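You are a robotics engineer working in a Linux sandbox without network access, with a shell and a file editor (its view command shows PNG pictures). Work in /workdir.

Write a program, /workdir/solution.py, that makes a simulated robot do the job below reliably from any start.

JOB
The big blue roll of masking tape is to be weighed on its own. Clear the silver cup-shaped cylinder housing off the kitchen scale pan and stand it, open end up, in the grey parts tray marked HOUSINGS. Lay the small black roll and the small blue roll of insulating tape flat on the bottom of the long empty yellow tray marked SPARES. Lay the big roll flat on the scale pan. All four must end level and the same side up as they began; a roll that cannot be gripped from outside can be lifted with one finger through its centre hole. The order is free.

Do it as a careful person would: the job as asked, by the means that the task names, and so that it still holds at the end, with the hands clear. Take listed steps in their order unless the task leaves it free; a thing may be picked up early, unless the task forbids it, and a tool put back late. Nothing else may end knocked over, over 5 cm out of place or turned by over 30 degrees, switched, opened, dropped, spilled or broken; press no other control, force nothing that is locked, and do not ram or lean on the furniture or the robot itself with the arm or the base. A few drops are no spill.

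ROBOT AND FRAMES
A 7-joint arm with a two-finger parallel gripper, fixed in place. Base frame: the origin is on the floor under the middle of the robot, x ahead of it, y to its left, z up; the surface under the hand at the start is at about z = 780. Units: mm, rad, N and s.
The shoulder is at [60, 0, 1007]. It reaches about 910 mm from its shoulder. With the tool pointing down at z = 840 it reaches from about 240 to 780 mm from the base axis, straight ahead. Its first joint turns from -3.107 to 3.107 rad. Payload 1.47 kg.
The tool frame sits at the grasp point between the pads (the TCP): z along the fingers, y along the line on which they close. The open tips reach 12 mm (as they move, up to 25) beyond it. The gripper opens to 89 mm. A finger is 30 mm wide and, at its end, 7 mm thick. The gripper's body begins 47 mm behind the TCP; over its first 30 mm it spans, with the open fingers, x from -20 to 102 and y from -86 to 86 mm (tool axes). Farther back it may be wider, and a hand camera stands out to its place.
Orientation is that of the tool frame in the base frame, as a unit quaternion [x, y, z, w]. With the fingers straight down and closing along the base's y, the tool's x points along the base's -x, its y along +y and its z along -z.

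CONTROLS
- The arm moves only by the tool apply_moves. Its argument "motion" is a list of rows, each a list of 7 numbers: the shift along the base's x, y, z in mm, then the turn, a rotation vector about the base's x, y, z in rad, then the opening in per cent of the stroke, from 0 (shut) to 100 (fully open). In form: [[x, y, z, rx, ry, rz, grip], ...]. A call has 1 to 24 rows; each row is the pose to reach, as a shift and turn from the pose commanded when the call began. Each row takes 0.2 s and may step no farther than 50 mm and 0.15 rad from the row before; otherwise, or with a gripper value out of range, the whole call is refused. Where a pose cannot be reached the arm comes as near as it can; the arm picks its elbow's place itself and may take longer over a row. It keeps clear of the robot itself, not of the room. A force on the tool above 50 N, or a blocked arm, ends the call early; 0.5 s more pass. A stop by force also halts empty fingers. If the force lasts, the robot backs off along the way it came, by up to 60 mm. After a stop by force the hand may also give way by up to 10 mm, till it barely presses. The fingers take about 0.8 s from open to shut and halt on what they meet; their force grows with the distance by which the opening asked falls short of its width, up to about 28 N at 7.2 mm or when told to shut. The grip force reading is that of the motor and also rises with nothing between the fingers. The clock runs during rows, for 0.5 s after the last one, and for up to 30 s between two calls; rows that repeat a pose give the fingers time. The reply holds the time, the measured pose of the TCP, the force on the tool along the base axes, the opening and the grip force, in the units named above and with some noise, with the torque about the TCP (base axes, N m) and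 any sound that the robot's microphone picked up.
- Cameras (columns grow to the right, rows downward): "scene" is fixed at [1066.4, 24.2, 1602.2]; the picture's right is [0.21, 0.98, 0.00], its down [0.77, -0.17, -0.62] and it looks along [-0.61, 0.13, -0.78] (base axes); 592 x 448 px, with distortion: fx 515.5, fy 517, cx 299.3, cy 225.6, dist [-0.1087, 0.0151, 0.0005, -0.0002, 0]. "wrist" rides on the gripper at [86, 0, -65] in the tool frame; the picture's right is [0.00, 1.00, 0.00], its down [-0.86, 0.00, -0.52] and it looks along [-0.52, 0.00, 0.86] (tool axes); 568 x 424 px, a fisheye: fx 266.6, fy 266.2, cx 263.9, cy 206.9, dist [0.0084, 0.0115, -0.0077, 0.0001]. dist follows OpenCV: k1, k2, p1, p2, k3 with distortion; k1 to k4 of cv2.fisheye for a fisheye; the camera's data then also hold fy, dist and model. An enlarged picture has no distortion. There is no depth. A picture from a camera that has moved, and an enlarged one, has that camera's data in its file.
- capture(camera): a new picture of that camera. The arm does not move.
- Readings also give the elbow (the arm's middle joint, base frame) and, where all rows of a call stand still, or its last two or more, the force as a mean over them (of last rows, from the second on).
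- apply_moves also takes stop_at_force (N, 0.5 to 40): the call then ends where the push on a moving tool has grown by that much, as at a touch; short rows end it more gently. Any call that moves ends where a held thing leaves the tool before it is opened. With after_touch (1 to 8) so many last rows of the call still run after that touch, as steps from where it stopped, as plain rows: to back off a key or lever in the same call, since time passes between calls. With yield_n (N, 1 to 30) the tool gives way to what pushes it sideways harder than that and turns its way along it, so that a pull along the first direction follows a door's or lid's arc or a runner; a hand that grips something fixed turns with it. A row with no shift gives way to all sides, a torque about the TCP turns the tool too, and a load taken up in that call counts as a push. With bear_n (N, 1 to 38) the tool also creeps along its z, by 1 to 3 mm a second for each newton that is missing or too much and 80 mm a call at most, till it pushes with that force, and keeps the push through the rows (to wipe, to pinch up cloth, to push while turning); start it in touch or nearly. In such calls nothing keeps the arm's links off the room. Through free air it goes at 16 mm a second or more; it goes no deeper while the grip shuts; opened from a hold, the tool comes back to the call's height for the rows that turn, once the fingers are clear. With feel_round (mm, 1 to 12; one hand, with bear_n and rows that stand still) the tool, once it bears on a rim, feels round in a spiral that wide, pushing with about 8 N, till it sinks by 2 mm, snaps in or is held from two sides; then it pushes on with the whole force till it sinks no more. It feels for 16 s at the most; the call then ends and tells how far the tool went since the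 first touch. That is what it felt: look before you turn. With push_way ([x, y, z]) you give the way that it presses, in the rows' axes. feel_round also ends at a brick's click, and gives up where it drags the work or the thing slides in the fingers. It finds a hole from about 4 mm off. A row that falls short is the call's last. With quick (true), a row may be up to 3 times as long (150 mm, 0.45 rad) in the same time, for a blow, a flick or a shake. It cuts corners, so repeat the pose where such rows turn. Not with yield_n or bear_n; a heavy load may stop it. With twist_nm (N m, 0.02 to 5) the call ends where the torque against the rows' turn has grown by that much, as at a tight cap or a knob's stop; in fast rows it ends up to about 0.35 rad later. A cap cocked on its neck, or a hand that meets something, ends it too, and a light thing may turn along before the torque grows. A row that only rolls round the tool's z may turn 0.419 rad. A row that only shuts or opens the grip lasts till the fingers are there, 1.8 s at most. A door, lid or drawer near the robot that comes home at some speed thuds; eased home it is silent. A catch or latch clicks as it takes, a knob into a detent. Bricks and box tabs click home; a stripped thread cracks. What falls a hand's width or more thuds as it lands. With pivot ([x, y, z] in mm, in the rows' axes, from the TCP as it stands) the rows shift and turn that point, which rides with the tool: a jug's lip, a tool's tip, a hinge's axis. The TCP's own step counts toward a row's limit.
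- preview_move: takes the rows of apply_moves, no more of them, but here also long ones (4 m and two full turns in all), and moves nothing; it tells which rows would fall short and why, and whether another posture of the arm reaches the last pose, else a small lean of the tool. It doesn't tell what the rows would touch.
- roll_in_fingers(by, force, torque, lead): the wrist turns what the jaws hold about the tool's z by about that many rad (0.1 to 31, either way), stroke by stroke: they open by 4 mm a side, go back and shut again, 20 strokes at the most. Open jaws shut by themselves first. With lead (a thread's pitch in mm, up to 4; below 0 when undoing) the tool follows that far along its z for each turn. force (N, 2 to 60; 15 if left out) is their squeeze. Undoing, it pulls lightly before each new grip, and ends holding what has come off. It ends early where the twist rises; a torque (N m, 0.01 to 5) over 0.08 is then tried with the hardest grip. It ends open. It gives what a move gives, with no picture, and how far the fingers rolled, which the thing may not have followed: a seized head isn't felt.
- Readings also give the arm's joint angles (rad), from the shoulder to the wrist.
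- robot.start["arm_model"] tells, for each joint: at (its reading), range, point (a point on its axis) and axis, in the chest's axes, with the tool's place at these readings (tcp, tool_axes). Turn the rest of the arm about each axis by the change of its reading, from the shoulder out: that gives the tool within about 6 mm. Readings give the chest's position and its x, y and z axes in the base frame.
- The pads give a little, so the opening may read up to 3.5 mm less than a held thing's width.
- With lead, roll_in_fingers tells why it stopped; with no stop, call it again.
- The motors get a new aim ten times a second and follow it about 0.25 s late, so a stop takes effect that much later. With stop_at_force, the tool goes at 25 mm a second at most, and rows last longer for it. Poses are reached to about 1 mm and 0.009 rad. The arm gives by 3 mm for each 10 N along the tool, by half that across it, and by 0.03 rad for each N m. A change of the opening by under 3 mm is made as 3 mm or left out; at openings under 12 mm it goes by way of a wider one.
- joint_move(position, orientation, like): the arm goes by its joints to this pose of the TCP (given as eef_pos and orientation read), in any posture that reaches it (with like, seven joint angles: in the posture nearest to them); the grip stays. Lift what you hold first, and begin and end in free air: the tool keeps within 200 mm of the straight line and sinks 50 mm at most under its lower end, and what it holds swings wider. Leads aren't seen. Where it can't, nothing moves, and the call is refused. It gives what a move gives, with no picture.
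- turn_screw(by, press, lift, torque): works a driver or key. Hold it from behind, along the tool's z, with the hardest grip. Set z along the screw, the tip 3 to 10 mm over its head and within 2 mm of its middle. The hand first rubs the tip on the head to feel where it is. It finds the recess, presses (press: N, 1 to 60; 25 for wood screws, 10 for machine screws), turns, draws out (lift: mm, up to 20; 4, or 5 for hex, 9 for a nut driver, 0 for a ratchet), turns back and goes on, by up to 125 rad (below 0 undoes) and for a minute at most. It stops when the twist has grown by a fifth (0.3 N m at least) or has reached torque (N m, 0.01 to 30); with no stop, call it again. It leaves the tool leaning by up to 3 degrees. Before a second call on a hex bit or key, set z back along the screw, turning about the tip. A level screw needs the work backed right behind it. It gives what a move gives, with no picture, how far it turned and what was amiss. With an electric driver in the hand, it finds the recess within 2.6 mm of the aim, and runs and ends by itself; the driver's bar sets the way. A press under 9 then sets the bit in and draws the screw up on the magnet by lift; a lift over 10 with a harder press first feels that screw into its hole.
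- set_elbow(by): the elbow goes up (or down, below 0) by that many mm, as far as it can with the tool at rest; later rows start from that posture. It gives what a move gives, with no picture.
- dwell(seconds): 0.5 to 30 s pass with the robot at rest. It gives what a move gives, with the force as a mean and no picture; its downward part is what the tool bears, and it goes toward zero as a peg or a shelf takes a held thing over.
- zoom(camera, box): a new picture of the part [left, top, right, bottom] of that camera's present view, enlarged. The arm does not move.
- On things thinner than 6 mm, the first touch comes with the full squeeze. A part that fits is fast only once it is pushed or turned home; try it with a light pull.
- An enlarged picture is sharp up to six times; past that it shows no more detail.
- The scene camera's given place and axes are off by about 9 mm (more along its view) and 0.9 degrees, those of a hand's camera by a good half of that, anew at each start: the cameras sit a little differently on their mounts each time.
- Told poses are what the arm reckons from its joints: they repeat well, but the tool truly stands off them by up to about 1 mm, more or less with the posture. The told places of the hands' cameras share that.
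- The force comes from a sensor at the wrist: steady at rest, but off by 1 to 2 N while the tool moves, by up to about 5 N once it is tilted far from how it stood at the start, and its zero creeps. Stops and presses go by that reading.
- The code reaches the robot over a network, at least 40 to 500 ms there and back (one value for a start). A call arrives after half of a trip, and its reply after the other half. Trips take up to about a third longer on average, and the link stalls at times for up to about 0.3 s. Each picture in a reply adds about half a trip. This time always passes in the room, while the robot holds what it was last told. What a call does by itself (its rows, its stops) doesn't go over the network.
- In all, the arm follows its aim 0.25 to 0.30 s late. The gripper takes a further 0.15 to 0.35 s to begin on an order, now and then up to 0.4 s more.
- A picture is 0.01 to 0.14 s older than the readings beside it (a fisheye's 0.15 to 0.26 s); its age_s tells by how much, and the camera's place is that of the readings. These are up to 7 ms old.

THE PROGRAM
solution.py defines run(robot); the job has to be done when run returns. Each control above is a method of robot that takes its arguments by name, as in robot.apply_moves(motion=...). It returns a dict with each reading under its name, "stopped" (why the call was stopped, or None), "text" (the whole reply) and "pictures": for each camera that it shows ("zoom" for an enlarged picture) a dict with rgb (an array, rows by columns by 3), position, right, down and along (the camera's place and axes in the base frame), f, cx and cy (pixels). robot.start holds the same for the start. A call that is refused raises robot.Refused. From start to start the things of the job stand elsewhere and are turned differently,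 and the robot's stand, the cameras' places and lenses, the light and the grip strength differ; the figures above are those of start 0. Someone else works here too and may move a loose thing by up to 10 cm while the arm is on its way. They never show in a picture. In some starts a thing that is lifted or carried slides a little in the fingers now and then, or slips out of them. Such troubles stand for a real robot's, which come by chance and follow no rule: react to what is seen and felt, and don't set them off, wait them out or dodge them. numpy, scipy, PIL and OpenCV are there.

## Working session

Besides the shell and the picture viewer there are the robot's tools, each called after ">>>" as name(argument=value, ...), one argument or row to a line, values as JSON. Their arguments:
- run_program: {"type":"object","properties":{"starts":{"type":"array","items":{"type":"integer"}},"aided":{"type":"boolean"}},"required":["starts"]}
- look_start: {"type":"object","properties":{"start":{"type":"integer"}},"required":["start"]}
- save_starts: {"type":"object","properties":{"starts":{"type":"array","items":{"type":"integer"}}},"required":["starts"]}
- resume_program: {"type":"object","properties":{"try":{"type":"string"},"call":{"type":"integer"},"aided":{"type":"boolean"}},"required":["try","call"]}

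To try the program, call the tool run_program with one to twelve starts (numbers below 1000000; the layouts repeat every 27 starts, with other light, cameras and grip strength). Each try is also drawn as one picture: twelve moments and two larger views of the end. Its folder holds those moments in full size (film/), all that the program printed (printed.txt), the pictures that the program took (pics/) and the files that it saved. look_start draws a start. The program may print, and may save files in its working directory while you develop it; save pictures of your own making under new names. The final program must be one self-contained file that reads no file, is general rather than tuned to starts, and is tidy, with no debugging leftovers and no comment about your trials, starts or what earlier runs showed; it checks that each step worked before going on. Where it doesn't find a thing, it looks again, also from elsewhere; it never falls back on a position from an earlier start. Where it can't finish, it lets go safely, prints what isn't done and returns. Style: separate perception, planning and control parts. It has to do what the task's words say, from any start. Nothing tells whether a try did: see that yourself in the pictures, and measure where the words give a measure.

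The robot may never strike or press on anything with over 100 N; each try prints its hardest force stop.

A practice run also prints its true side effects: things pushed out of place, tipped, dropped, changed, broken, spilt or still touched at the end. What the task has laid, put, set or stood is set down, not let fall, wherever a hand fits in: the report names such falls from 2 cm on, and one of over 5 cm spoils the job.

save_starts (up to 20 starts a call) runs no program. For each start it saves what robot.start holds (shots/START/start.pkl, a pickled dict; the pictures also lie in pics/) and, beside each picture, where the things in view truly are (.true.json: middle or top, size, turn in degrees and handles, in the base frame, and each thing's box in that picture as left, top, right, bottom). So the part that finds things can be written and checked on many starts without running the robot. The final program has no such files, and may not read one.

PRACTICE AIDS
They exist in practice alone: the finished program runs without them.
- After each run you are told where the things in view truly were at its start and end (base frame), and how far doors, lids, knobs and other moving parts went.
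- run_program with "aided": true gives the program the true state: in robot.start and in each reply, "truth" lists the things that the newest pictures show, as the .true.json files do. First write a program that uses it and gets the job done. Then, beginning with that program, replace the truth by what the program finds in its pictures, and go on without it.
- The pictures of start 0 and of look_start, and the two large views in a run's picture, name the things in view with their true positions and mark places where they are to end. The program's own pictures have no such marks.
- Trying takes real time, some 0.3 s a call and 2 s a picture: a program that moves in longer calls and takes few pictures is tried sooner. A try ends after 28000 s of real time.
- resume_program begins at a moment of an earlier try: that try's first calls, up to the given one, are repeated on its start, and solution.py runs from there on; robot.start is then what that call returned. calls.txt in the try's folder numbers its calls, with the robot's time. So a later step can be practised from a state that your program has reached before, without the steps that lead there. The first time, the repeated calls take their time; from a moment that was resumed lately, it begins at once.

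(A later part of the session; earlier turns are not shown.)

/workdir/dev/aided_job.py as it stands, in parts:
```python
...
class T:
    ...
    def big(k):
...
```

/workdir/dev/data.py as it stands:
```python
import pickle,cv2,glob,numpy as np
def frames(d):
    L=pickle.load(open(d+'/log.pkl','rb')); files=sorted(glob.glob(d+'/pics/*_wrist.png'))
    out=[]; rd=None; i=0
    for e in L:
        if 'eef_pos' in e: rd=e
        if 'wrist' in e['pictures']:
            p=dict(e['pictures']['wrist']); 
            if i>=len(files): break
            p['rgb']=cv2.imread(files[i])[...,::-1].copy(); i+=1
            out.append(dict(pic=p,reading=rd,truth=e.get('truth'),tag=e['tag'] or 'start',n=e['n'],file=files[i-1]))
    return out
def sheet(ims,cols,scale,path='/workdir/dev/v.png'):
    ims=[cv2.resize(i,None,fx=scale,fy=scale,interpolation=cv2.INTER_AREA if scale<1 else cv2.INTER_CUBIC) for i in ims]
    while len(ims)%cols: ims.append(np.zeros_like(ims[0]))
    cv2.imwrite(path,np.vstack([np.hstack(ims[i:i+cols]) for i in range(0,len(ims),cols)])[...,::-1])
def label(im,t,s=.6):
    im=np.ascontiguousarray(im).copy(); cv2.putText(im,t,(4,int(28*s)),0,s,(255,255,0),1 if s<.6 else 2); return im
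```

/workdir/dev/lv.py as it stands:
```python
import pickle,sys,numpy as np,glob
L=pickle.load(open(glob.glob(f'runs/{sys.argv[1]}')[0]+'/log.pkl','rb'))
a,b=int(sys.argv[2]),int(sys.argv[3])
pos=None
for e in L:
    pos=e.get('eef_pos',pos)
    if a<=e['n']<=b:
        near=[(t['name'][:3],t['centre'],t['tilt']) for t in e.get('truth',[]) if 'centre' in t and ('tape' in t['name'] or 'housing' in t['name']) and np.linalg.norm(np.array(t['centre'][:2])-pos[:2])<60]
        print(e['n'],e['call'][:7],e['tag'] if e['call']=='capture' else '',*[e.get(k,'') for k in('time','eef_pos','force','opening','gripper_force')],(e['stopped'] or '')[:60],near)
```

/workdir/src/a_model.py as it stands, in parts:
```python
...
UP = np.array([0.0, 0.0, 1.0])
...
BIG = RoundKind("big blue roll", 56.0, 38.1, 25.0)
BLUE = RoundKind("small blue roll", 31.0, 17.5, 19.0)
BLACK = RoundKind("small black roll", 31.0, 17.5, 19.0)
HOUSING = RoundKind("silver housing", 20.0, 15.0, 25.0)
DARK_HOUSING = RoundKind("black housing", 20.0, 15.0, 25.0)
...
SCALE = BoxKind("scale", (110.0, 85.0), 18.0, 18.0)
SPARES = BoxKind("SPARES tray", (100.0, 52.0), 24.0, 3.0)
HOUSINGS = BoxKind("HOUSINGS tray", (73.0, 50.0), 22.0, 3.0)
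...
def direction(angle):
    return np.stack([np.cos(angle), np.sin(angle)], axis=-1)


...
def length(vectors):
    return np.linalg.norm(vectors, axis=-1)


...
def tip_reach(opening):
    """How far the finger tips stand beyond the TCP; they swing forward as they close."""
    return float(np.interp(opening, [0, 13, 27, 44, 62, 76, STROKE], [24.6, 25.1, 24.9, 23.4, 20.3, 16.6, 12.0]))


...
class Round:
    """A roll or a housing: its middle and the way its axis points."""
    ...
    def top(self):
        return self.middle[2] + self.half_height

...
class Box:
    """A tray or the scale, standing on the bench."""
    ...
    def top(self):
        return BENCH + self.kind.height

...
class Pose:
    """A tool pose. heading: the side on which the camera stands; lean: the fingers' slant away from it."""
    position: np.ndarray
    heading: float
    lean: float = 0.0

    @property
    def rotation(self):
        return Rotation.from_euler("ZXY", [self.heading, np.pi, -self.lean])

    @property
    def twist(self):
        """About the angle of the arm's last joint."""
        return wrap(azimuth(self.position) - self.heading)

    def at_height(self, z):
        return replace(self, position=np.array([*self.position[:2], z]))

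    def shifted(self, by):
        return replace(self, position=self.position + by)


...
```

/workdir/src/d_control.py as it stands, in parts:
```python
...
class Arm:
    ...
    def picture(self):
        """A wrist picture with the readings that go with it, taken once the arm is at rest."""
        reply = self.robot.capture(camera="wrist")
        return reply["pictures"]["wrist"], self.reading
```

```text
truly, at the end (base frame, mm): cylinder housing middle [765.0, 115.0, 796.0], turned -113.0 degrees; housings tray top [765.0, 115.0, 783.0], turned -90.0 degrees; insulating tape middle [577.0, -5.0, 793.0], turned -65.0 degrees; spares tray top [537.0, -19.0, 783.0], turned 19.0 degrees; insulating tape middle [498.0, -33.0, 793.0], turned -74.0 degrees; masking tape middle [586.0, 230.0, 810.0], turned -107.0 degrees; kitchen scale pan top [588.0, 230.0, 798.0], turned -90.0 degrees; kitchen scale tare button middle [484.0, 175.0, 799.0], slid to -0.0 (shut 0.0, open 2.0); kitchen scale middle [570.0, 230.0, 789.0], turned -90.0 degrees; parts tray middle [537.0, -19.0, 792.0], turned 19.0 degrees; capacitor middle [742.0, 402.0, 796.0], turned -87.0 degrees; two-pole terminal block middle [780.0, 347.0, 787.0], turned -65.0 degrees; cylinder housing middle [742.0, 68.0, 796.0], turned -16.0 degrees; plug-in relay middle [802.0, 244.0, 789.0], turned -70.0 degrees; parts tray middle [765.0, 115.0, 791.0], turned -90.0 degrees; circuit board middle [755.0, 440.0, 783.0], turned -87.0 degrees
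truly, parts that move: kitchen scale tare button slides from 0 (shut) to 2 (open) mm: -0 at the start, -0 to -0 on the way, -0 at the end; test ram slides from 0 (shut) to 98 (open) mm: 0 at the start, 0 to 0 on the way, 0 at the end; relay test button slides from 0 (shut) to 4 (open) mm: -0 at the start, -0 to -0 on the way, -0 at the end
  [2] out of reach, approached as far as the arm can row 1
[0.707, -0.204, -0.836, 1.929, -0.103, 1.442, -2.604]
   MOVED silver housing [588. 192.] -> [637. 236.] -39.0 prepick silver housing
  [22] STOP stopped in row 3: the held thing left the tool; the commanded pose is now the measured one
   LOST silver housing time: 36.9 | eef_pos: [636.6, 236.3, 852.5] | orientation: [0.84, -0.54, -0.043, -0.027] | force: [0.1, 0.3, -0.1] | torque: [-0.05, 0.02, 0.01] | opening: 29.2 | gripper_force: 0.0 | joint angles: [1 ['chest axes: [[1.0, 0.0, 0.0], [0.0, 1.0, 0.0], [0.0, 0.0, 1.0]]', 'stopped in row 3: the held thing left the tool; the commanded pose is now the measured one']
   now [640. 237. 810.]
silver housing width 39.6 39.6 set down dz 0.2 lean 0.10 twist 2.52 [0.586, 1.232, -1.03, 0.948, 1.061, 1.312, 2.131]
small black roll width 60.0 60.0 set down dz 11.3 lean 0.00 twist 1.91 [1.058, 0.833, -1.234, 1.974, 0.922, 1.054, 1.316]
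   big grip z 815.6
   MOVED big blue roll [526. 411.] -> [559. 442.] -88.0 lifted big blue roll
   MOVED big blue roll [545. 212.] -> [586. 230.] -106.0 preplace big blue roll
big blue roll width 19.6 19.6 set down dz 0.2 lean 0.00 twist 1.57 [1.41, 0.754, -1.173, 1.922, 0.817, 1.049, 1.033]
small blue roll width 61.9 61.6 set down dz 1.1 lean 0.00 twist 1.85 [1.246, 0.747, -1.379, 2.278, 0.956, 0.96, 1.169]
silver housing [0. 0.] 783.5
small black roll [42.  0.] 783.5
big blue roll [16.  0.] 797.5
small blue roll [-41.  -1.] 783.5

start 51: the program ran to its end; ended at 161 s after 90 calls; force stops 0; side effects: none; picture: runs/008_start51/film.png
truly, at the start (base frame, mm): cylinder housing middle [537.0, 267.0, 810.0], turned -77.0 degrees; housings tray top [665.0, 115.0, 783.0], turned -90.0 degrees; insulating tape middle [468.0, 265.0, 807.0], turned -90.0 degrees; spares tray top [398.0, -50.0, 783.0], turned 4.0 degrees; insulating tape middle [470.0, 450.0, 789.0], turned -90.0 degrees; masking tape middle [470.0, 450.0, 792.0], turned -90.0 degrees; kitchen scale pan top [488.0, 230.0, 798.0], turned -90.0 degrees; kitchen scale tare button middle [384.0, 175.0, 799.0], slid to -0.0 (shut 0.0, open 2.0); kitchen scale middle [470.0, 230.0, 789.0], turned -90.0 degrees
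truly, at the end (base frame, mm): cylinder housing middle [666.0, 115.0, 796.0], turned 173.0 degrees; housings tray top [665.0, 115.0, 783.0], turned -90.0 degrees; insulating tape middle [440.0, -48.0, 793.0], turned -82.0 degrees; spares tray top [398.0, -50.0, 783.0], turned 4.0 degrees; insulating tape middle [356.0, -53.0, 793.0], turned -100.0 degrees; masking tape middle [488.0, 229.0, 810.0], turned -111.0 degrees; kitchen scale pan top [488.0, 230.0, 798.0], turned -90.0 degrees; kitchen scale middle [470.0, 230.0, 789.0], turned -90.0 degrees; kitchen scale tare button middle [384.0, 175.0, 799.0], slid to -0.0 (shut 0.0, open 2.0); capacitor middle [642.0, 402.0, 796.0], turned -87.0 degrees; two-pole terminal block middle [680.0, 347.0, 787.0], turned -65.0 degrees; plug-in relay middle [702.0, 244.0, 789.0], turned -70.0 degrees; parts tray middle [665.0, 115.0, 791.0], turned -90.0 degrees; cylinder housing middle [642.0, 68.0, 796.0], turned -16.0 degrees; plug-in relay middle [721.0, 206.0, 789.0], turned -105.0 degrees; circuit board middle [655.0, 440.0, 783.0], turned -87.0 degrees
truly, parts that move: kitchen scale tare button slides from 0 (shut) to 2 (open) mm: -0 at the start, -0 to -0 on the way, -0 at the end; test ram slides from 0 (shut) to 98 (open) mm: 0 at the start, 0 to 0 on the way, 0 at the end; relay test button slides from 0 (shut) to 4 (open) mm: -0 at the start, -0 to -0 on the way, -0 at the end; cap feed button slides from 0 (shut) to 4 (open) mm: -0 at the start, -0 to -0 on the way, -0 at the end
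  [2] out of reach, approached as far as the arm can row 1
[0.747, -0.222, -0.867, 1.934, -0.117, 1.44, -2.595]
silver housing width 39.6 39.6 set down dz 0.9 lean 0.00 twist 2.54 [0.944, 1.052, -1.126, 1.497, 0.983, 1.229, 2.028]
small black roll width 61.6 60.5 set down dz 0.8 lean 0.00 twist 2.06 [1.435, 0.744, -1.546, 2.478, 1.0, 0.939, 1.337]
   big grip z 816.4
   MOVED big blue roll [431. 407.] -> [462. 440.] -92.0 lifted big blue roll
   MOVED big blue roll [447. 207.] -> [487. 228.] -111.0 preplace big blue roll
big blue roll width 19.4 19.4 set down dz 0.3 lean 0.00 twist 1.57 [1.876, 0.731, -1.473, 2.265, 0.894, 1.016, 0.934]
small blue roll width 61.6 61.6 set down dz 0.8 lean 0.00 twist 2.00 [1.738, 0.841, -1.798, 2.747, 1.056, 0.988, 1.243]
silver housing [0. 1.] 783.5
small black roll [42. -1.] 783.5
big blue roll [18. -1.] 797.5
small blue roll [-42.  -0.] 783.5

start 67: the program ran to its end; ended at 196 s after 123 calls; force stops 0; side effects: none; picture: runs/008_start67/film.png
truly, at the start (base frame, mm): cylinder housing middle [593.0, 155.0, 810.0], turned -116.0 degrees; housings tray top [715.0, 65.0, 783.0], turned -90.0 degrees; insulating tape middle [518.0, 215.0, 807.0], turned -90.0 degrees; spares tray top [502.0, -259.0, 783.0], turned 52.0 degrees; insulating tape middle [520.0, 400.0, 789.0], turned -90.0 degrees; masking tape middle [520.0, 400.0, 792.0], turned -90.0 degrees; kitchen scale pan top [538.0, 180.0, 798.0], turned -90.0 degrees; kitchen scale middle [520.0, 180.0, 789.0], turned -90.0 degrees; kitchen scale tare button middle [434.0, 125.0, 799.0], slid to -0.0 (shut 0.0, open 2.0); capacitor middle [692.0, 352.0, 796.0], turned -87.0 degrees; relay middle [692.0, 427.0, 791.0], turned -87.0 degrees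; circuit board middle [705.0, 390.0, 783.0], turned -87.0 degrees; three-pole terminal block middle [724.0, 388.0, 791.0], turned -87.0 degrees; two-pole terminal block middle [730.0, 297.0, 787.0], turned -65.0 degrees
truly, at the end (base frame, mm): cylinder housing middle [715.0, 78.0, 796.0], turned -132.0 degrees; housings tray top [715.0, 65.0, 783.0], turned -90.0 degrees; insulating tape middle [528.0, -226.0, 793.0], turned -135.0 degrees; spares tray top [502.0, -259.0, 783.0], turned 52.0 degrees; insulating tape middle [476.0, -292.0, 793.0], turned -142.0 degrees; masking tape middle [538.0, 180.0, 810.0], turned -110.0 degrees; kitchen scale pan top [538.0, 180.0, 798.0], turned -90.0 degrees; kitchen scale middle [520.0, 180.0, 789.0], turned -90.0 degrees; kitchen scale tare button middle [434.0, 125.0, 799.0], slid to -0.0 (shut 0.0, open 2.0); capacitor middle [692.0, 352.0, 796.0], turned -87.0 degrees; two-pole terminal block middle [730.0, 297.0, 787.0], turned -65.0 degrees; circuit board middle [705.0, 390.0, 783.0], turned -87.0 degrees; relay middle [692.0, 427.0, 791.0], turned -87.0 degrees; three-pole terminal block middle [724.0, 388.0, 791.0], turned -87.0 degrees; plug-in relay middle [752.0, 195.0, 789.0], turned -70.0 degrees; plug-in relay middle [771.0, 156.0, 789.0], turned -105.0 degrees
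truly, parts that move: kitchen scale tare button slides from 0 (shut) to 2 (open) mm: -0 at the start, -0 to -0 on the way, -0 at the end; relay test button slides from 0 (shut) to 4 (open) mm: -0 at the start, -0 to -0 on the way, -0 at the end; cap feed button slides from 0 (shut) to 4 (open) mm: -0 at the start, -0 to -0 on the way, -0 at the end; test ram slides from 0 (shut) to 98 (open) mm: 0 at the start, 0 to 0 on the way, 0 at the end
  [2] out of reach, approached as far as the arm can row 1
[0.279, -0.147, -0.457, 1.929, -0.024, 1.436, -2.677]
  [22] STOP stopped in row 1: the held thing left the tool; the commanded pose is now the measured one
   LOST silver housing time: 31.4 | eef_pos: [598.6, 152.1, 851.1] | orientation: [-0.294, 0.956, 0.003, 0.0] | force: [0.5, 0.3, -0.3] | torque: [-0.03, 0.09, 0.01] | opening: 0.0 | gripper_force: 19.7 | joint angles: [1.0 ['chest axes: [[1.0, 0.0, 0.0], [0.0, 1.0, 0.0], [0.0, 0.0, 1.0]]', 'stopped in row 1: the held thing left the tool; the commanded pose is now the measured one']
   MOVED silver housing [599. 152.] -> [590. 158.] -117.0 lost silver housing
   now [590. 158. 810.]
   MOVED silver housing [590. 158.] -> [596. 214.] -117.0 prepick silver housing
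silver housing width 39.5 39.5 set down dz 1.1 lean 0.00 twist 2.82 [0.606, 0.997, -0.799, 1.25, 0.71, 1.176, 2.484]
small black roll width 59.9 59.9 set down dz 2.9 lean 0.00 twist 2.69 [0.513, 0.714, -1.082, 1.983, 0.799, 0.942, 2.155]
   big grip z 816.4
  [74] STOP stopped in row 4: the held thing left the tool; the commanded pose is now the measured one
   LOST big blue roll time: 110.3 | eef_pos: [476.4, 362.1, 852.7] | orientation: [0.91, -0.414, 0.002, 0.002] | force: [0.3, 0.1, -0.3] | torque: [0.0, 0.06, -0.01] | opening: 0.0 | gripper_force: 18.8 | joint angles: [1. ['chest axes: [[1.0, 0.0, 0.0], [0.0, 1.0, 0.0], [0.0, 0.0, 1.0]]', 'stopped in row 4: the held thing left the tool; the commanded pose is now the measured one']
   now [515. 394. 792.]
   big grip z 816.5
   MOVED big blue roll [471. 356.] -> [505. 387.] -86.0 lifted big blue roll
   MOVED big blue roll [495. 164.] -> [537. 180.] -110.0 preplace big blue roll
big blue roll width 19.9 19.6 set down dz 1.1 lean 0.00 twist 1.57 [1.314, 0.312, -0.977, 2.22, 0.372, 0.778, 1.297]
small blue roll width 61.6 61.3 set down dz 0.6 lean 0.00 twist 2.53 [0.33, 0.627, -1.023, 2.044, 0.714, 0.871, 2.044]
silver housing [-13.   0.] 783.5
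small black roll [42. -0.] 783.5
big blue roll [18.  0.] 797.5
small blue roll [-42.   0.] 783.5
```

```bash
cd /workdir; python3 dev/lv.py 008_start4 37 49 | cut -c1-190; echo; python3 dev/lv.py 008_start47 48 55 | cut -c1-190; echo;  python3 dev/lv.py 008_start19 38 44 | cut -c1-190; echo; python3 dev/lv.py 008_start67 19 23 | cut -c1-190;  python3 dev/lv.py 008_start67 73 75 | cut -c1-230
```

```text
37 apply_m  56.4 [517.9, 214.8, 840.2] [0.4, -0.1, -0.4] 60.2 10.0  [('ins', [518.0, 215.0, 814.0], 2)]
38 capture lifted small black roll       [('ins', [518.0, 214.0, 814.0], 2)]
39 apply_m  59.7 [481.8, -60.3, 840.8] [0.2, -0.1, -0.9] 60.2 28.3  [('ins', [482.0, -61.0, 814.0], 2)]
40 capture preplace small black roll       [('ins', [482.0, -61.0, 814.0], 2)]
41 apply_m  61.5 [456.1, -145.9, 840.0] [0.2, 0.5, -0.8] 60.2 27.9  [('ins', [456.0, -146.0, 813.0], 2)]
42 capture preplace small black roll       [('ins', [456.0, -146.0, 813.0], 2)]
43 apply_m  63.2 [432.1, -232.2, 841.0] [0.1, -0.3, 1.8] 60.2 28.1  [('ins', [432.0, -232.0, 814.0], 1)]
44 capture preplace small black roll       [('ins', [432.0, -232.0, 814.0], 1)]
45 apply_m  64.4 [431.8, -232.0, 841.0] [0.3, 0.1, 1.1] 60.2 27.8 stopped in row 2: the force on the tool changed by as much a [('ins', [432.0, -232.0, 814.0], 1)]
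46 apply_m  65.8 [431.9, -232.1, 841.1] [0.0, -0.2, -0.1] 70.1 0.0  [('ins', [431.0, -228.0, 804.0], 32)]
47 apply_m  66.8 [432.5, -231.3, 879.6] [0.0, -0.3, -0.3] 70.1 0.1  [('ins', [431.0, -228.0, 804.0], 32)]
48 apply_m  68.1 [432.1, -231.6, 879.5] [0.1, 0.0, 0.1] 89.0 0.1  [('ins', [431.0, -228.0, 804.0], 32)]
49 capture placed small black roll       [('ins', [431.0, -228.0, 804.0], 32)]

48 apply_m  83.7 [567.9, 265.7, 821.6] [0.2, 0.1, -0.2] 82.0 0.0  [('ins', [568.0, 265.0, 807.0], 0)]
49 capture atpick small black roll       [('ins', [568.0, 265.0, 807.0], 0)]
50 apply_m  86.3 [568.0, 265.6, 821.7] [0.2, 0.0, -0.2] 60.0 22.3  [('ins', [567.0, 266.0, 808.0], 0)]
51 apply_m  87.5 [568.2, 265.1, 841.0] [0.2, 0.1, -0.4] 60.0 21.8  [('ins', [567.0, 265.0, 827.0], 0)]
52 capture lifted small black roll       [('ins', [568.0, 265.0, 827.0], 0)]
53 apply_m  91.0 [576.5, -4.6, 841.0] [0.3, 0.1, -0.3] 60.0 21.4  [('ins', [576.0, -5.0, 817.0], 0)]
54 capture preplace small black roll       [('ins', [576.0, -5.0, 817.0], 0)]
55 apply_m  95.0 [576.8, -4.6, 817.9] [0.0, 0.3, 0.5] 60.0 21.9 stopped in row 13: the force on the tool changed by as much  [('ins', [577.0, -5.0, 794.0], 0)]

38 apply_m  67.3 [517.4, 214.9, 821.0] [-0.3, 0.1, 0.2] 60.0 28.0  [('ins', [518.0, 215.0, 808.0], 0)]
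39 apply_m  68.3 [518.1, 214.8, 840.0] [0.1, 0.1, -0.2] 60.0 27.3  [('ins', [518.0, 215.0, 827.0], 0)]
40 capture lifted small black roll       [('ins', [518.0, 215.0, 827.0], 0)]
41 apply_m  72.8 [477.7, -211.9, 840.5] [0.2, -0.2, -0.1] 60.0 27.9  [('ins', [478.0, -212.0, 822.0], 2)]
42 capture preplace small black roll       [('ins', [478.0, -212.0, 822.0], 2)]
43 apply_m  77.0 [477.4, -211.6, 812.4] [-0.4, 0.1, 0.9] 60.0 27.2 stopped in row 16: the force on the tool changed by as much  [('ins', [478.0, -212.0, 794.0], 2)]
44 apply_m  78.4 [477.4, -211.6, 812.4] [0.0, 0.0, 0.1] 70.3 0.1  [('ins', [478.0, -211.0, 793.0], 0)]

19 apply_m  29.1 [593.4, 155.1, 824.5] [0.5, 0.3, 0.4] 40.0 24.0  [('cyl', [593.0, 155.0, 811.0], 0)]
20 apply_m  30.3 [592.7, 155.1, 851.0] [0.4, 0.1, 0.1] 38.9 1.1  [('cyl', [591.0, 157.0, 812.0], 3)]
21 capture lifted silver housing       [('cyl', [590.0, 158.0, 810.0], 0)]
22 apply_m  31.4 [598.6, 152.1, 851.1] [0.5, 0.3, -0.3] 0.0 19.7 stopped in row 1: the held thing left the tool; the commande [('cyl', [590.0, 158.0, 810.0], 0)]
23 capture lost silver housing       [('cyl', [590.0, 158.0, 810.0], 0)]
73 apply_m  108.6 [476.8, 361.8, 817.6] [0.4, 0.1, -0.1] 19.6 24.2  [('ins', [517.0, 397.0, 789.0], 0), ('mas', [510.0, 392.0, 792.0], 0)]
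74 apply_m  110.3 [476.4, 362.1, 852.7] [0.3, 0.1, -0.3] 0.0 18.8 stopped in row 4: the held thing left the tool; the commande [('ins', [516.0, 396.0, 789.0], 0), ('mas', [515.0, 394.0, 792.0], 0)]
75 capture lost big blue roll       [('ins', [516.0, 396.0, 789.0], 0), ('mas', [515.0, 394.0, 792.0], 0)]
```

```bash
cd /workdir; cat >> dev/data.py <<'E'
def world(F):
    """adds f['w']: name -> (centre, yaw, tilt) from the truth"""
    w={}
    for f in F:
        first=not w; w=dict(w); tr=f['truth']
        tapes=[t for t in tr if t['name']=='insulating tape']
        for t in tr:
            n=t['name']; y=np.radians(t.get('yaw',0))
            if n=='spares tray': w['spares']=(np.array(t['top']),y,0)
            elif n=='housings tray': w['housings']=(np.array(t['top']),y,0)
            elif n=='kitchen scale pan': y+=np.pi/2; w['scale']=(np.array(t['top'])-18*np.array([np.cos(y),np.sin(y),0]),y,0)
            elif n=='masking tape': w['big']=(np.array(t['centre'])+[0,0,.4],y,t['tilt'])
        for k,t in zip(('black','blue'),tapes): w[k]=(np.array(t['centre'])+[0,0,.3],0,t['tilt'])
        hs=[t for t in tr if t['name']=='cylinder housing']; w['housing']=(np.array(hs[0]['centre'])+[0,0,.4],0,hs[0]['tilt'])
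        c,y,_=w['housings']; w['dark']=(c+[47*np.cos(y)+23*np.sin(y),47*np.sin(y)-23*np.cos(y),13.4],0,0)
        if len(hs)>1: w['dark']=(np.array(hs[1]['centre'])+[0,0,.4],0,0)
        f['w']=w
    return F
AIDED=sorted(glob.glob('/workdir/runs/00[78]_start*'))
E
python3 - <<'E'
import sys; sys.path.insert(0,'/workdir/dev')
from data import *; from cam import *
rows=[[],[],[],[]]; big=[[],[],[]]
for d in AIDED:
    F=world(frames(d))
    def g(tag,i=-1): return [f for f in F if f['tag']==tag][i]
    for r,f in zip(rows,(g('survey'),g('prepick silver housing'),g('lifted silver housing'),g('placed silver housing'))):
        r.append(top(f['pic'],f['w']['housing'][0]+[0,0,12.5],32,.5))
    for r,(f,k,dz,h) in zip(big,((g('box HOUSINGS tray'),'housings',19,102.4),(g('survey'),'scale',0,128),(g('survey'),'housings',19,102.4))):
        r.append(top(f['pic'],f['w'][k][0]+[0,0,dz],h,h/128)[:256,:256])
m=np.vstack([np.hstack(r) for r in rows]+[np.hstack(big[0][:7]),np.hstack(big[0][7:]),np.hstack(big[1][:7]),np.hstack(big[2][:7])])
cv2.imwrite('/workdir/dev/v.png',m[...,::-1])
E
```

```text
(no output)
```

View /workdir/dev/v.png

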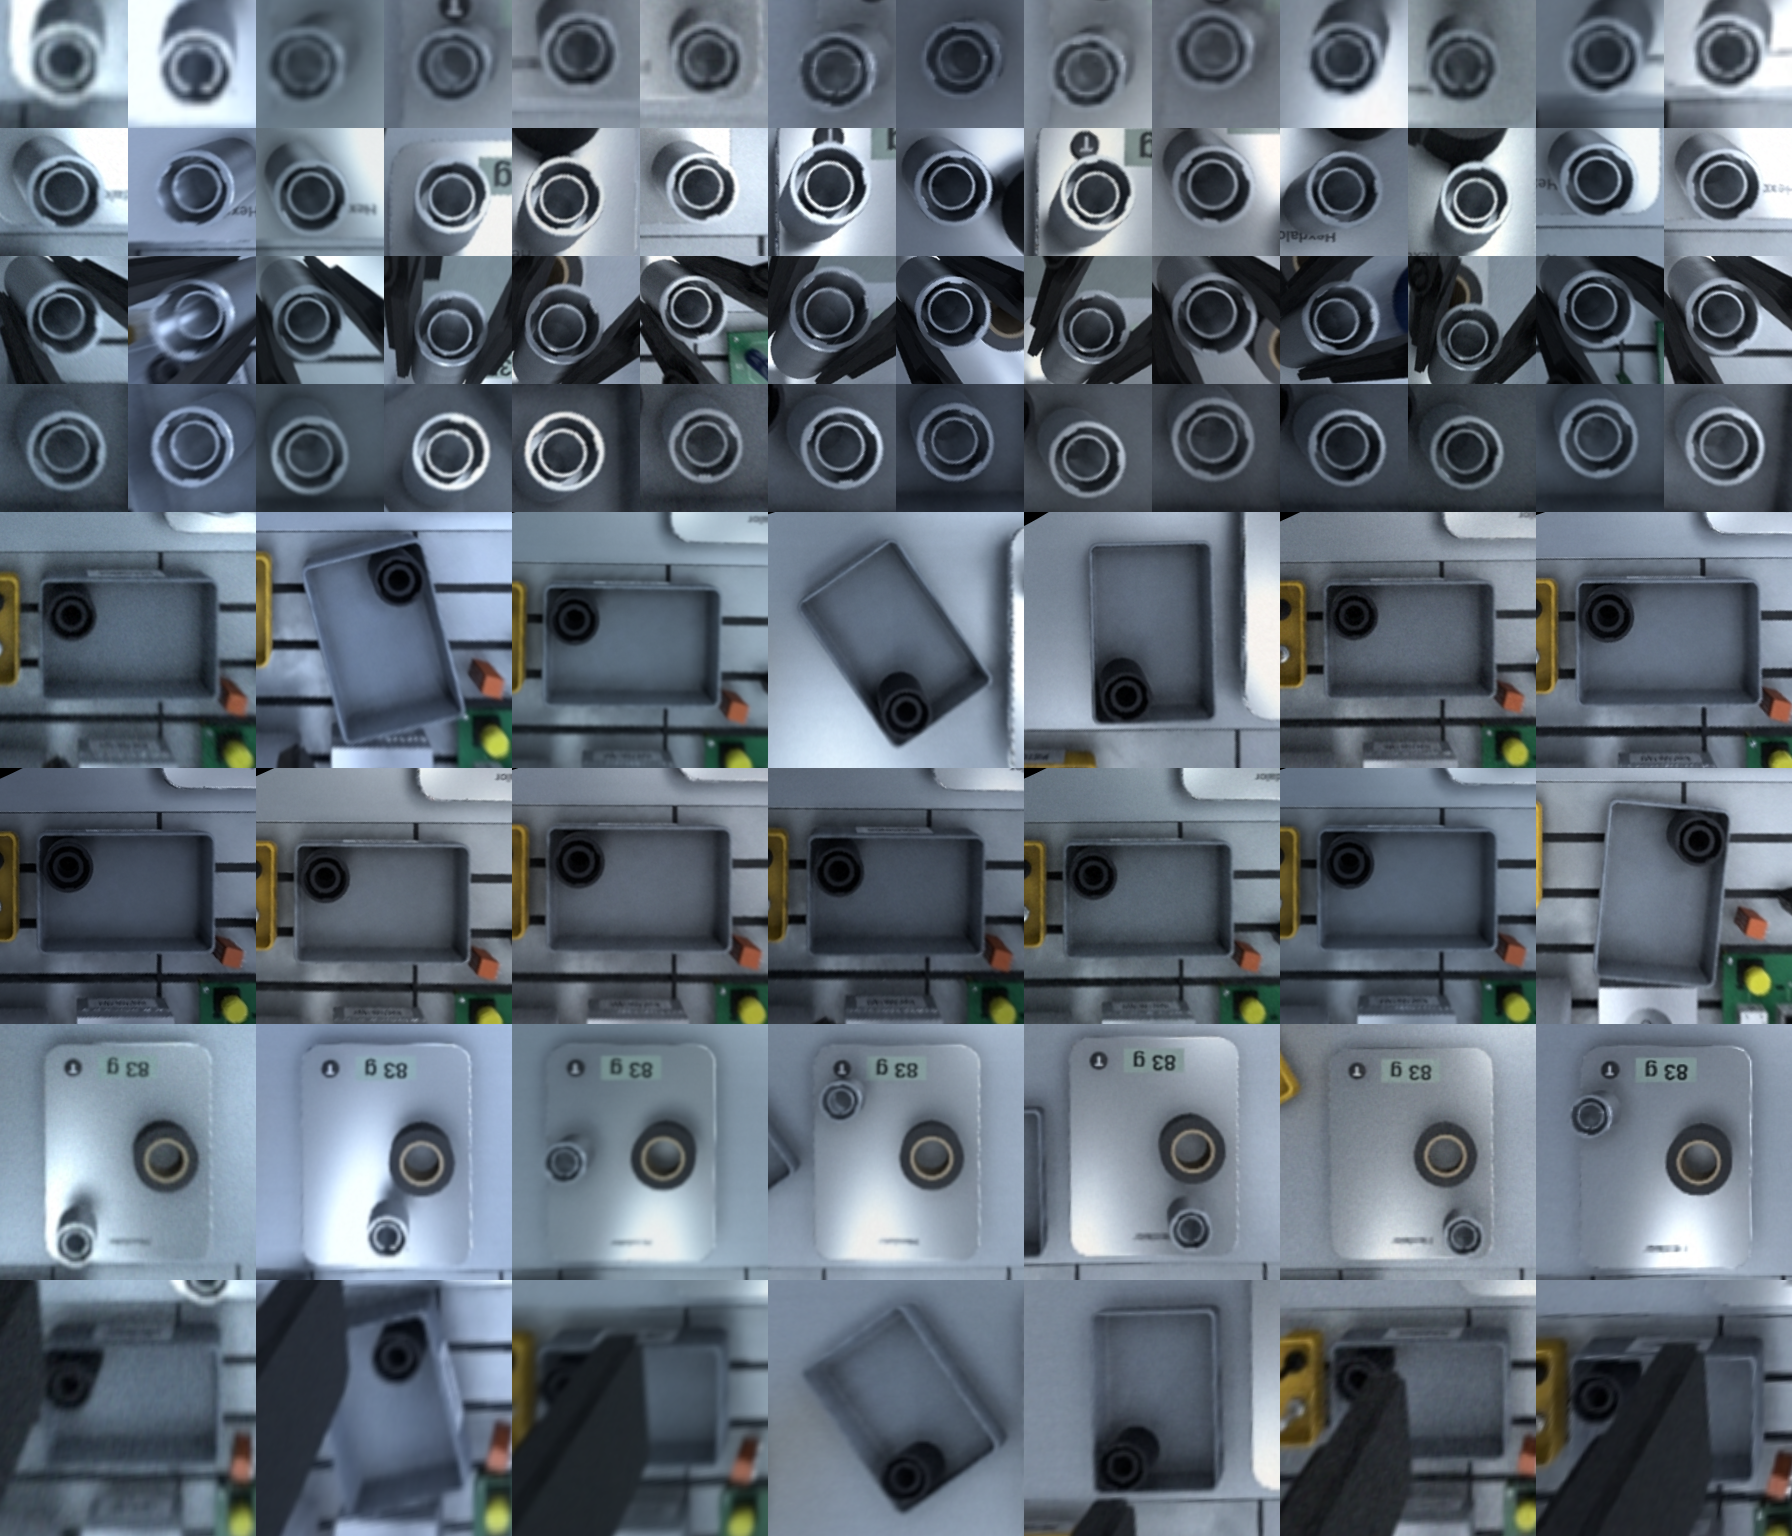

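```bash
cd /workdir; cat > src/b_perception.py <<'E'
# ================================================================================== perception

LIGHT, WARMTH, GREEN = range(3)
CHANNELS = np.array([[1 / 3, 1 / 3, 1 / 3], [0.5, 0.0, -0.5], [-1.0, 2.0, -1.0]], np.float32)
FAINT_SLOPE = 1.5  # grey levels a pixel


@dataclass
class Edges:
    """Edge points on a thing's top face, in its own axes.

    sign: whether the channel rises (1) or falls (-1) along the normal, or may do either (0).
    far_only: the edge shows only where its normal points away from the camera.
    """
    points: np.ndarray
    normals: np.ndarray
    channel: np.ndarray
    sign: np.ndarray
    far_only: np.ndarray

    def __add__(self, other):
        return Edges(*(np.concatenate(pair) for pair in zip(vars(self).values(), vars(other).values())))

    def __getitem__(self, which):
        return Edges(*(column[which] for column in vars(self).values()))

    def __len__(self):
        return len(self.points)


def edges_of(points, normals, channel, sign, far_only):
    return Edges(points, normals, *(np.full(len(points), value) for value in (channel, sign, far_only)))


def circle(radius, channel, sign, far_only=False, at=(0.0, 0.0), count=48):
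    normals = direction(np.arange(count) * 2 * np.pi / count)
    return edges_of(normals * radius + at, normals, channel, sign, far_only)


def rectangle(half, corner, channel, sign, far_only=False, at=(0.0, 0.0), spacing=5.0):
    points, normals = [], []
    for quarter in range(4):
        normal, along = direction(quarter * np.pi / 2), direction((quarter + 1) * np.pi / 2)
        run = half[(quarter + 1) % 2] - corner
        for offset in np.linspace(-run, run, int(2 * run / spacing) + 1):
            points.append(normal * half[quarter % 2] + along * offset + at)
            normals.append(normal)
    return edges_of(np.array(points), np.array(normals), channel, sign, far_only)


def roll_edges(kind, channel, core_sign):
    return (circle(kind.hole + CORE, channel, core_sign, count=96) + circle(kind.hole, LIGHT, 1, True)
            + circle(kind.radius, channel, 1, True))


CORE = 3.0
PATTERNS = {
    BIG: roll_edges(BIG, WARMTH, -1),
    BLUE: roll_edges(BLUE, WARMTH, -1),
    BLACK: roll_edges(BLACK, LIGHT, -1),
}


@dataclass
class Face:
    """The plane of a thing's top: its middle and its axes, as columns."""
    origin: np.ndarray
    axes: np.ndarray

    def place(self, points):
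        return self.origin + points @ self.axes[:, :2].T

    def meet(self, eye, rays):
        """Where rays from the eye meet the face, in its own axes."""
        normal = self.axes[:, 2]
        hits = eye + rays * (((self.origin - eye) @ normal) / (rays @ normal))[..., None]
        return (hits - self.origin) @ self.axes[:, :2]

    def nudged(self, change):
        return Face(self.origin + change[:3], Rotation.from_rotvec(change[3:]).as_matrix() @ self.axes)


class View:
    """A wrist picture. mount is the camera's error on its mount: a shift and a turn in its own axes."""

    def __init__(self, picture, reading, mount):
        self.lens = picture
        self.rgb = picture["rgb"].astype(np.float32)
        self.channels = cv2.GaussianBlur(self.rgb, (0, 0), 0.7) @ CHANNELS.T
        self.told_axes = np.column_stack([picture["right"], picture["down"], picture["along"]])
        self.set_mount(mount)
        self.clear = np.ones(self.rgb.shape[:2], np.uint8)
        self._hide_gripper(reading)

    def set_mount(self, mount):
        self.eye = self.lens["position"] + self.told_axes @ mount[:3]
        self.axes = self.told_axes @ Rotation.from_rotvec(mount[3:]).as_matrix()

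    def project(self, points):
        local = (points - self.eye) @ self.axes
        sideways = np.maximum(length(local[..., :2]), 1e-9)
        angle = np.arctan2(sideways, local[..., 2])
        bent = angle * np.polyval([*self.lens["dist"][3::-1], 1.0], np.minimum(angle, 1.5) ** 2)
        scale = np.array([self.lens["f"], self.lens["fy"]])
        return local[..., :2] * (bent / sideways)[..., None] * scale + [self.lens["cx"], self.lens["cy"]]

    def sample(self, image, points):
        pixels = self.project(points).astype(np.float32).reshape(len(points), -1, 2)
        return cv2.remap(image, pixels, None, cv2.INTER_LINEAR).reshape(points.shape[:-1] + image.shape[2:])

    def sees(self, points):
        return self.sample(self.clear, points) > 0

    def pixel_size(self, point):
        return length(point - self.eye) / self.lens["f"]

    def hide(self, points):
        hull = cv2.convexHull(np.round(self.project(points)).astype(np.int32))
        cv2.fillConvexPoly(self.clear, hull, 0)
        cv2.polylines(self.clear, [hull], True, 0, thickness=7)

    def hide_round(self, thing):
        ring = face_of(thing).place(circle(thing.kind.radius, LIGHT, 0).points)
        self.hide(np.concatenate([ring, ring - thing.axis * thing.kind.height]))

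    def _hide_gripper(self, reading):
        rows, columns = np.indices(self.clear.shape)
        self.clear[np.hypot(columns - self.lens["cx"], rows - self.lens["cy"]) > 1.11 * self.lens["f"]] = 0
        cv2.rectangle(self.clear, (0, 0), self.clear.shape[::-1], 0, thickness=7)
        pad, tip = reading["opening"] / 2, tip_reach(reading["opening"])
        blocks = [(16, (pad, pad + 7.5), (tip - 40, tip)), (8, (pad + 7, pad + 14.5), (tip - 40, tip - 8)),
                  (14, (pad + 2, pad + 20), (tip - 60, tip - 41)), (12, (pad + 2, pad + 42), (tip - 75, tip - 55)),
                  (20, (0, 55), (-60, -45))]
        tool = Rotation.from_quat(reading["orientation"])
        for half, across, along in blocks:
            for side in (1, -1):
                corners = [(x, side * y, z) for x in (-half, half) for y in across for z in along]
                self.hide(tool.apply(corners) + reading["eef_pos"])


def face_of(thing):
    if isinstance(thing, Box):
        return Face(np.array([*thing.xy, thing.top]), Rotation.from_euler("z", thing.yaw).as_matrix())
    return Face(thing.middle + thing.axis * thing.kind.height / 2, Rotation.align_vectors(thing.axis, UP)[0].as_matrix())


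def thing_at(kind, face):
    if isinstance(kind, BoxKind):
        return Box(kind, face.origin[:2], np.arctan2(face.axes[1, 0], face.axes[0, 0]))
    return Round(kind, face.origin - face.axes[:, 2] * kind.height / 2, face.axes[:, 2])


@dataclass
class Trace:
    """The edges of a pattern that were found in a view, as rays in the camera's axes."""
    view: View
    edges: Edges
    rays: np.ndarray
    looked_for: int

    def misses(self, face):
        found = face.meet(self.view.eye, self.rays @ self.view.axes.T)
        return ((found - self.edges.points) * self.edges.normals).sum(axis=1)


def trace_edges(view, edges, face, reach):
    """Look along each edge's normal, up to reach mm either way, for the step that belongs there."""
    places = face.place(edges.points)
    away = ((places - view.eye) * (edges.normals @ face.axes[:, :2].T)).sum(axis=1) > 0
    edges = edges[view.sees(places) & (away | ~edges.far_only)]
    if not len(edges):
        return Trace(view, edges, np.zeros((0, 3)), 0)
    step = view.pixel_size(face.origin) / 3
    offsets = step * np.arange(-np.ceil(reach / step) - 3, np.ceil(reach / step) + 4)
    lines = face.place(edges.points[:, None] + offsets[:, None] * edges.normals[:, None])
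    each = np.arange(len(edges))
    values = view.sample(view.channels, lines)[each, :, edges.channel]
    slopes, offsets = (values[:, 4:] - values[:, :-4]) * 0.75, offsets[2:-2]
    slopes = np.where(edges.sign[:, None] == 0, np.abs(slopes), slopes * edges.sign[:, None])
    inner = slopes[:, 1:-1]
    peaks = (inner > slopes[:, :-2]) & (inner >= slopes[:, 2:]) & (inner > FAINT_SLOPE) & view.sees(lines)[:, 3:-3]
    best = 1 + np.argmax(peaks * np.sqrt(np.abs(inner)) * np.exp(-(offsets[1:-1] / reach) ** 2), axis=1)
    before, peak, after = (slopes[each, best + shift] for shift in (-1, 0, 1))
    offset = offsets[best] + step * (before - after) / (2 * np.minimum(before - 2 * peak + after, -1e-6))
    found = peaks.any(axis=1)
    rays = (face.place(edges.points + offset[:, None] * edges.normals) - view.eye) @ view.axes
    return Trace(view, edges[found], rays[found], len(edges))


E
cat > dev/truecal.py <<'E'
import sys; sys.path.insert(0,'/workdir/dev')
from data import *
exec(open('/workdir/src/a_model.py').read()+open('/workdir/src/b_perception.py').read())
K=dict(big=BIG,blue=BLUE,black=BLACK,housing=HOUSING,dark=DARK_HOUSING,scale=SCALE,spares=SPARES,housings=HOUSINGS)
def tthing(f,k):
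    c,y,_=f['w'][k]
    return Box(K[k],c[:2],y) if isinstance(K[k],BoxKind) else Round(K[k],c)
def truecal(F):
    m=np.zeros(6)
    fs=[f for f in F if f['tag'].split()[0] in('survey','calib','box','placed','final') or f['tag']=='prepick small blue roll']
    for reach in(8,4,1.5):
        T=[]
        for f in fs:
            v=View(f['pic'],f['reading'],m)
            for k in('big','black','blue'):
                fa=face_of(tthing(f,k))
                if length(fa.origin-v.eye)>380 or (v.eye[2]-fa.origin[2])/length(fa.origin-v.eye)<.6 or f['w'][k][2]>1: continue
                t=trace_edges(v,PATTERNS[K[k]][:96],fa,reach)
                if len(t.edges)>40: T.append((t,fa))
        def res(x):
            for t,_ in T: t.view.set_mount(x)
            return np.concatenate([t.misses(fa) for t,fa in T])
        r=least_squares(res,m,loss='cauchy',f_scale=reach/4,x_scale=[1,1,1,.005,.005,.005]); m=r.x
    return m,np.median(abs(r.fun)),np.median(r.fun)
if __name__=='__main__':
    M={}
    for d in AIDED:
        F=world(frames(d)); m,e,b=truecal(F); M[d]=m; print(d[-11:],np.round(m[:3],1),np.round(np.degrees(m[3:]),2),round(e,2),round(b,2))
    pickle.dump(M,open('/workdir/dev/mounts.pkl','wb'))
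E
python3 dev/truecal.py
cat > dev/prof.py <<'E'
from truecal import *
M=pickle.load(open('/workdir/dev/mounts.pkl','rb'))
acc={}
for d in AIDED:
    F=world(frames(d))
    for tag,k,h in(('prepick silver housing','housing',30),('placed silver housing','housing',30),('placed silver housing','dark',30),('prepick small black roll','black',40),('placed big blue roll','big',70),('box HOUSINGS tray','housings',90),('box SPARES tray','spares',120),('box scale','scale',130)):
        f=[f for f in F if f['tag']==tag][0 if 'box' in tag else -1]; v=View(f['pic'],f['reading'],M[d])
        t=(np.arange(440)-219.5)*h/220; g=np.stack(np.meshgrid(t,t),-1)
        acc.setdefault((tag,k,h),[]).append(v.sample(v.rgb,face_of(tthing(f,k)).place(g)))
ims=[]
def peaks(p,x):
    g=np.gradient(p,x); a=abs(g); return [(round(float(x[i]),1),int(g[i])) for i in range(1,len(p)-1) if a[i]>a[i-1] and a[i]>=a[i+1] and a[i]>3]
for (tag,k,h),l in acc.items():
    m=np.mean(l,0); ims.append(label(m.astype(np.uint8),f'{k} +-{h}')); c=m@CHANNELS.T; t=(np.arange(440)-219.5)*h/220
    if isinstance(K[k],RoundKind):
        r=np.hypot(*np.meshgrid(t,t)); x=np.arange(1,h,h/110)
        for ch in (0,1)[:1+(k=='big')]: print(k,ch,peaks(np.array([c[abs(r-q)<h/220,ch].mean() for q in x]),x))
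    else:
        for ch in((0,1) if k=='spares' else (0,)): print(k,ch,'x',peaks(c[240:280,:,ch].mean(0),t),'y',peaks(c[:,160:240,ch].mean(1),t))
        if k=='scale': print('lcd x',peaks(c[200:260,:,2].mean(0),t),'y',peaks(c[:,60:90,2].mean(1),t),'button x',peaks(c[124:129,:120,0].mean(0),t[:120]),'y',peaks(c[100:160,72:77,0].mean(1),t[100:160]))
v=View(F[9]['pic'],F[9]['reading'],M[d]); 
sheet(ims,4,.8)
E
cd dev; python3 prof.py
```

```text
007_start23 [ 0.3 -1.6 -1.7] [-0.11 -0.24  0.01] 0.26 0.1
/007_start3 [1.5 0.8 2.8] [ 0.5  -0.4   0.24] 0.32 0.05
008_start10 [ 5.3 -3.9 -4.7] [-0.8   0.65 -0.13] 0.57 0.2
008_start12 [ 2.1 -0.9 -4.1] [ 0.01 -0.07  0.42] 0.56 0.0
008_start14 [-3.4  3.8  3.6] [-0.1   0.11  0.54] 0.27 0.05
008_start16 [ -1.    1.8 -11.3] [ 0.18 -0.25  0.4 ] 0.35 0.1
008_start19 [-3.9  0.1  4.4] [0.87 0.22 0.32] 0.42 -0.05
008_start28 [ 1.1  3.4 -1.8] [ 0.07 -0.13 -0.03] 0.33 -0.04
008_start32 [ 4.4 -3.5 -8. ] [-0.04  0.1  -0.37] 0.27 0.01
/008_start4 [0.4 3.1 8. ] [-0.24  0.11 -0.31] 0.4 0.19
008_start47 [-2.9 -1.3 -3.5] [-0.27  0.59 -0.19] 0.31 0.02
008_start51 [  1.8   1.9 -13.5] [0.63 0.53 0.52] 0.33 -0.01
008_start67 [-2.9  3.5  1. ] [-0.2   0.28 -0.18] 0.38 0.06
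/008_start8 [ 0.7  0.3 -0.4] [-0.45 -0.2  -0.31] 0.34 0.04
housing 0 [(9.2, 19), (12.7, -18), (16.8, 54), (19.5, -22)]
housing 0 [(9.5, 16), (12.5, -17), (16.8, 46), (19.8, -41)]
dark 0 [(8.4, 13), (11.9, -14), (16.8, 13), (20.1, 7), (25.8, 4), (26.6, 4)]
black 0 [(17.4, 23), (20.3, -22), (31.2, 33), (37.4, 4)]
big 0 [(15.0, -3), (37.9, 14), (41.1, -16), (55.7, 19), (60.8, 4)]
big 1 [(41.1, -17), (55.7, 7)]
housings 0 x [(-78.3, -5), (-72.2, 3), (-69.8, -17), (-57.1, 4), (70.2, 14), (73.0, -12), (86.5, 5)] y [(-71.8, -4), (-66.9, -13), (-64.8, 6), (-55.0, -3), (-52.6, 6), (-50.5, -4), (-48.9, 5), (-46.8, -16), (35.4, -3), (47.7, 12), (64.8, -16), (72.2, 9), (85.7, 4)]
spares 0 x [(-96.8, -14), (78.8, -3), (96.8, 23), (100.6, 3)] y [(-49.4, -14), (48.8, 14), (51.5, -3), (57.5, 3)]
spares 1 x [(-100.1, 16), (99.5, -15)] y [(-51.5, 16), (52.1, -13)]
scale 0 x [(-110.2, -7), (-107.8, 27), (-97.8, -27), (-90.1, -4), (-77.1, 3), (-74.2, 19), (87.8, -3), (93.1, 3), (112.6, -7), (116.1, 7)] y [(-87.8, -4), (-83.0, 16), (83.6, -24)]
lcd x [(-97.8, 5), (-74.2, -5)] y [(-29.2, 7), (-13.9, -4), (-10.3, 3), (-3.2, 3), (5.0, -3), (15.1, 3), (30.4, -6)] button x [(-126.2, 3), (-109.6, -9), (-107.8, 7), (-94.8, -29), (-90.7, 32), (-83.6, 26), (-81.2, -62), (-77.1, 29)] y [(-63.5, -27), (-55.8, 57), (-52.9, -52), (-45.8, 27), (-41.7, 4), (-39.3, 3)]
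```

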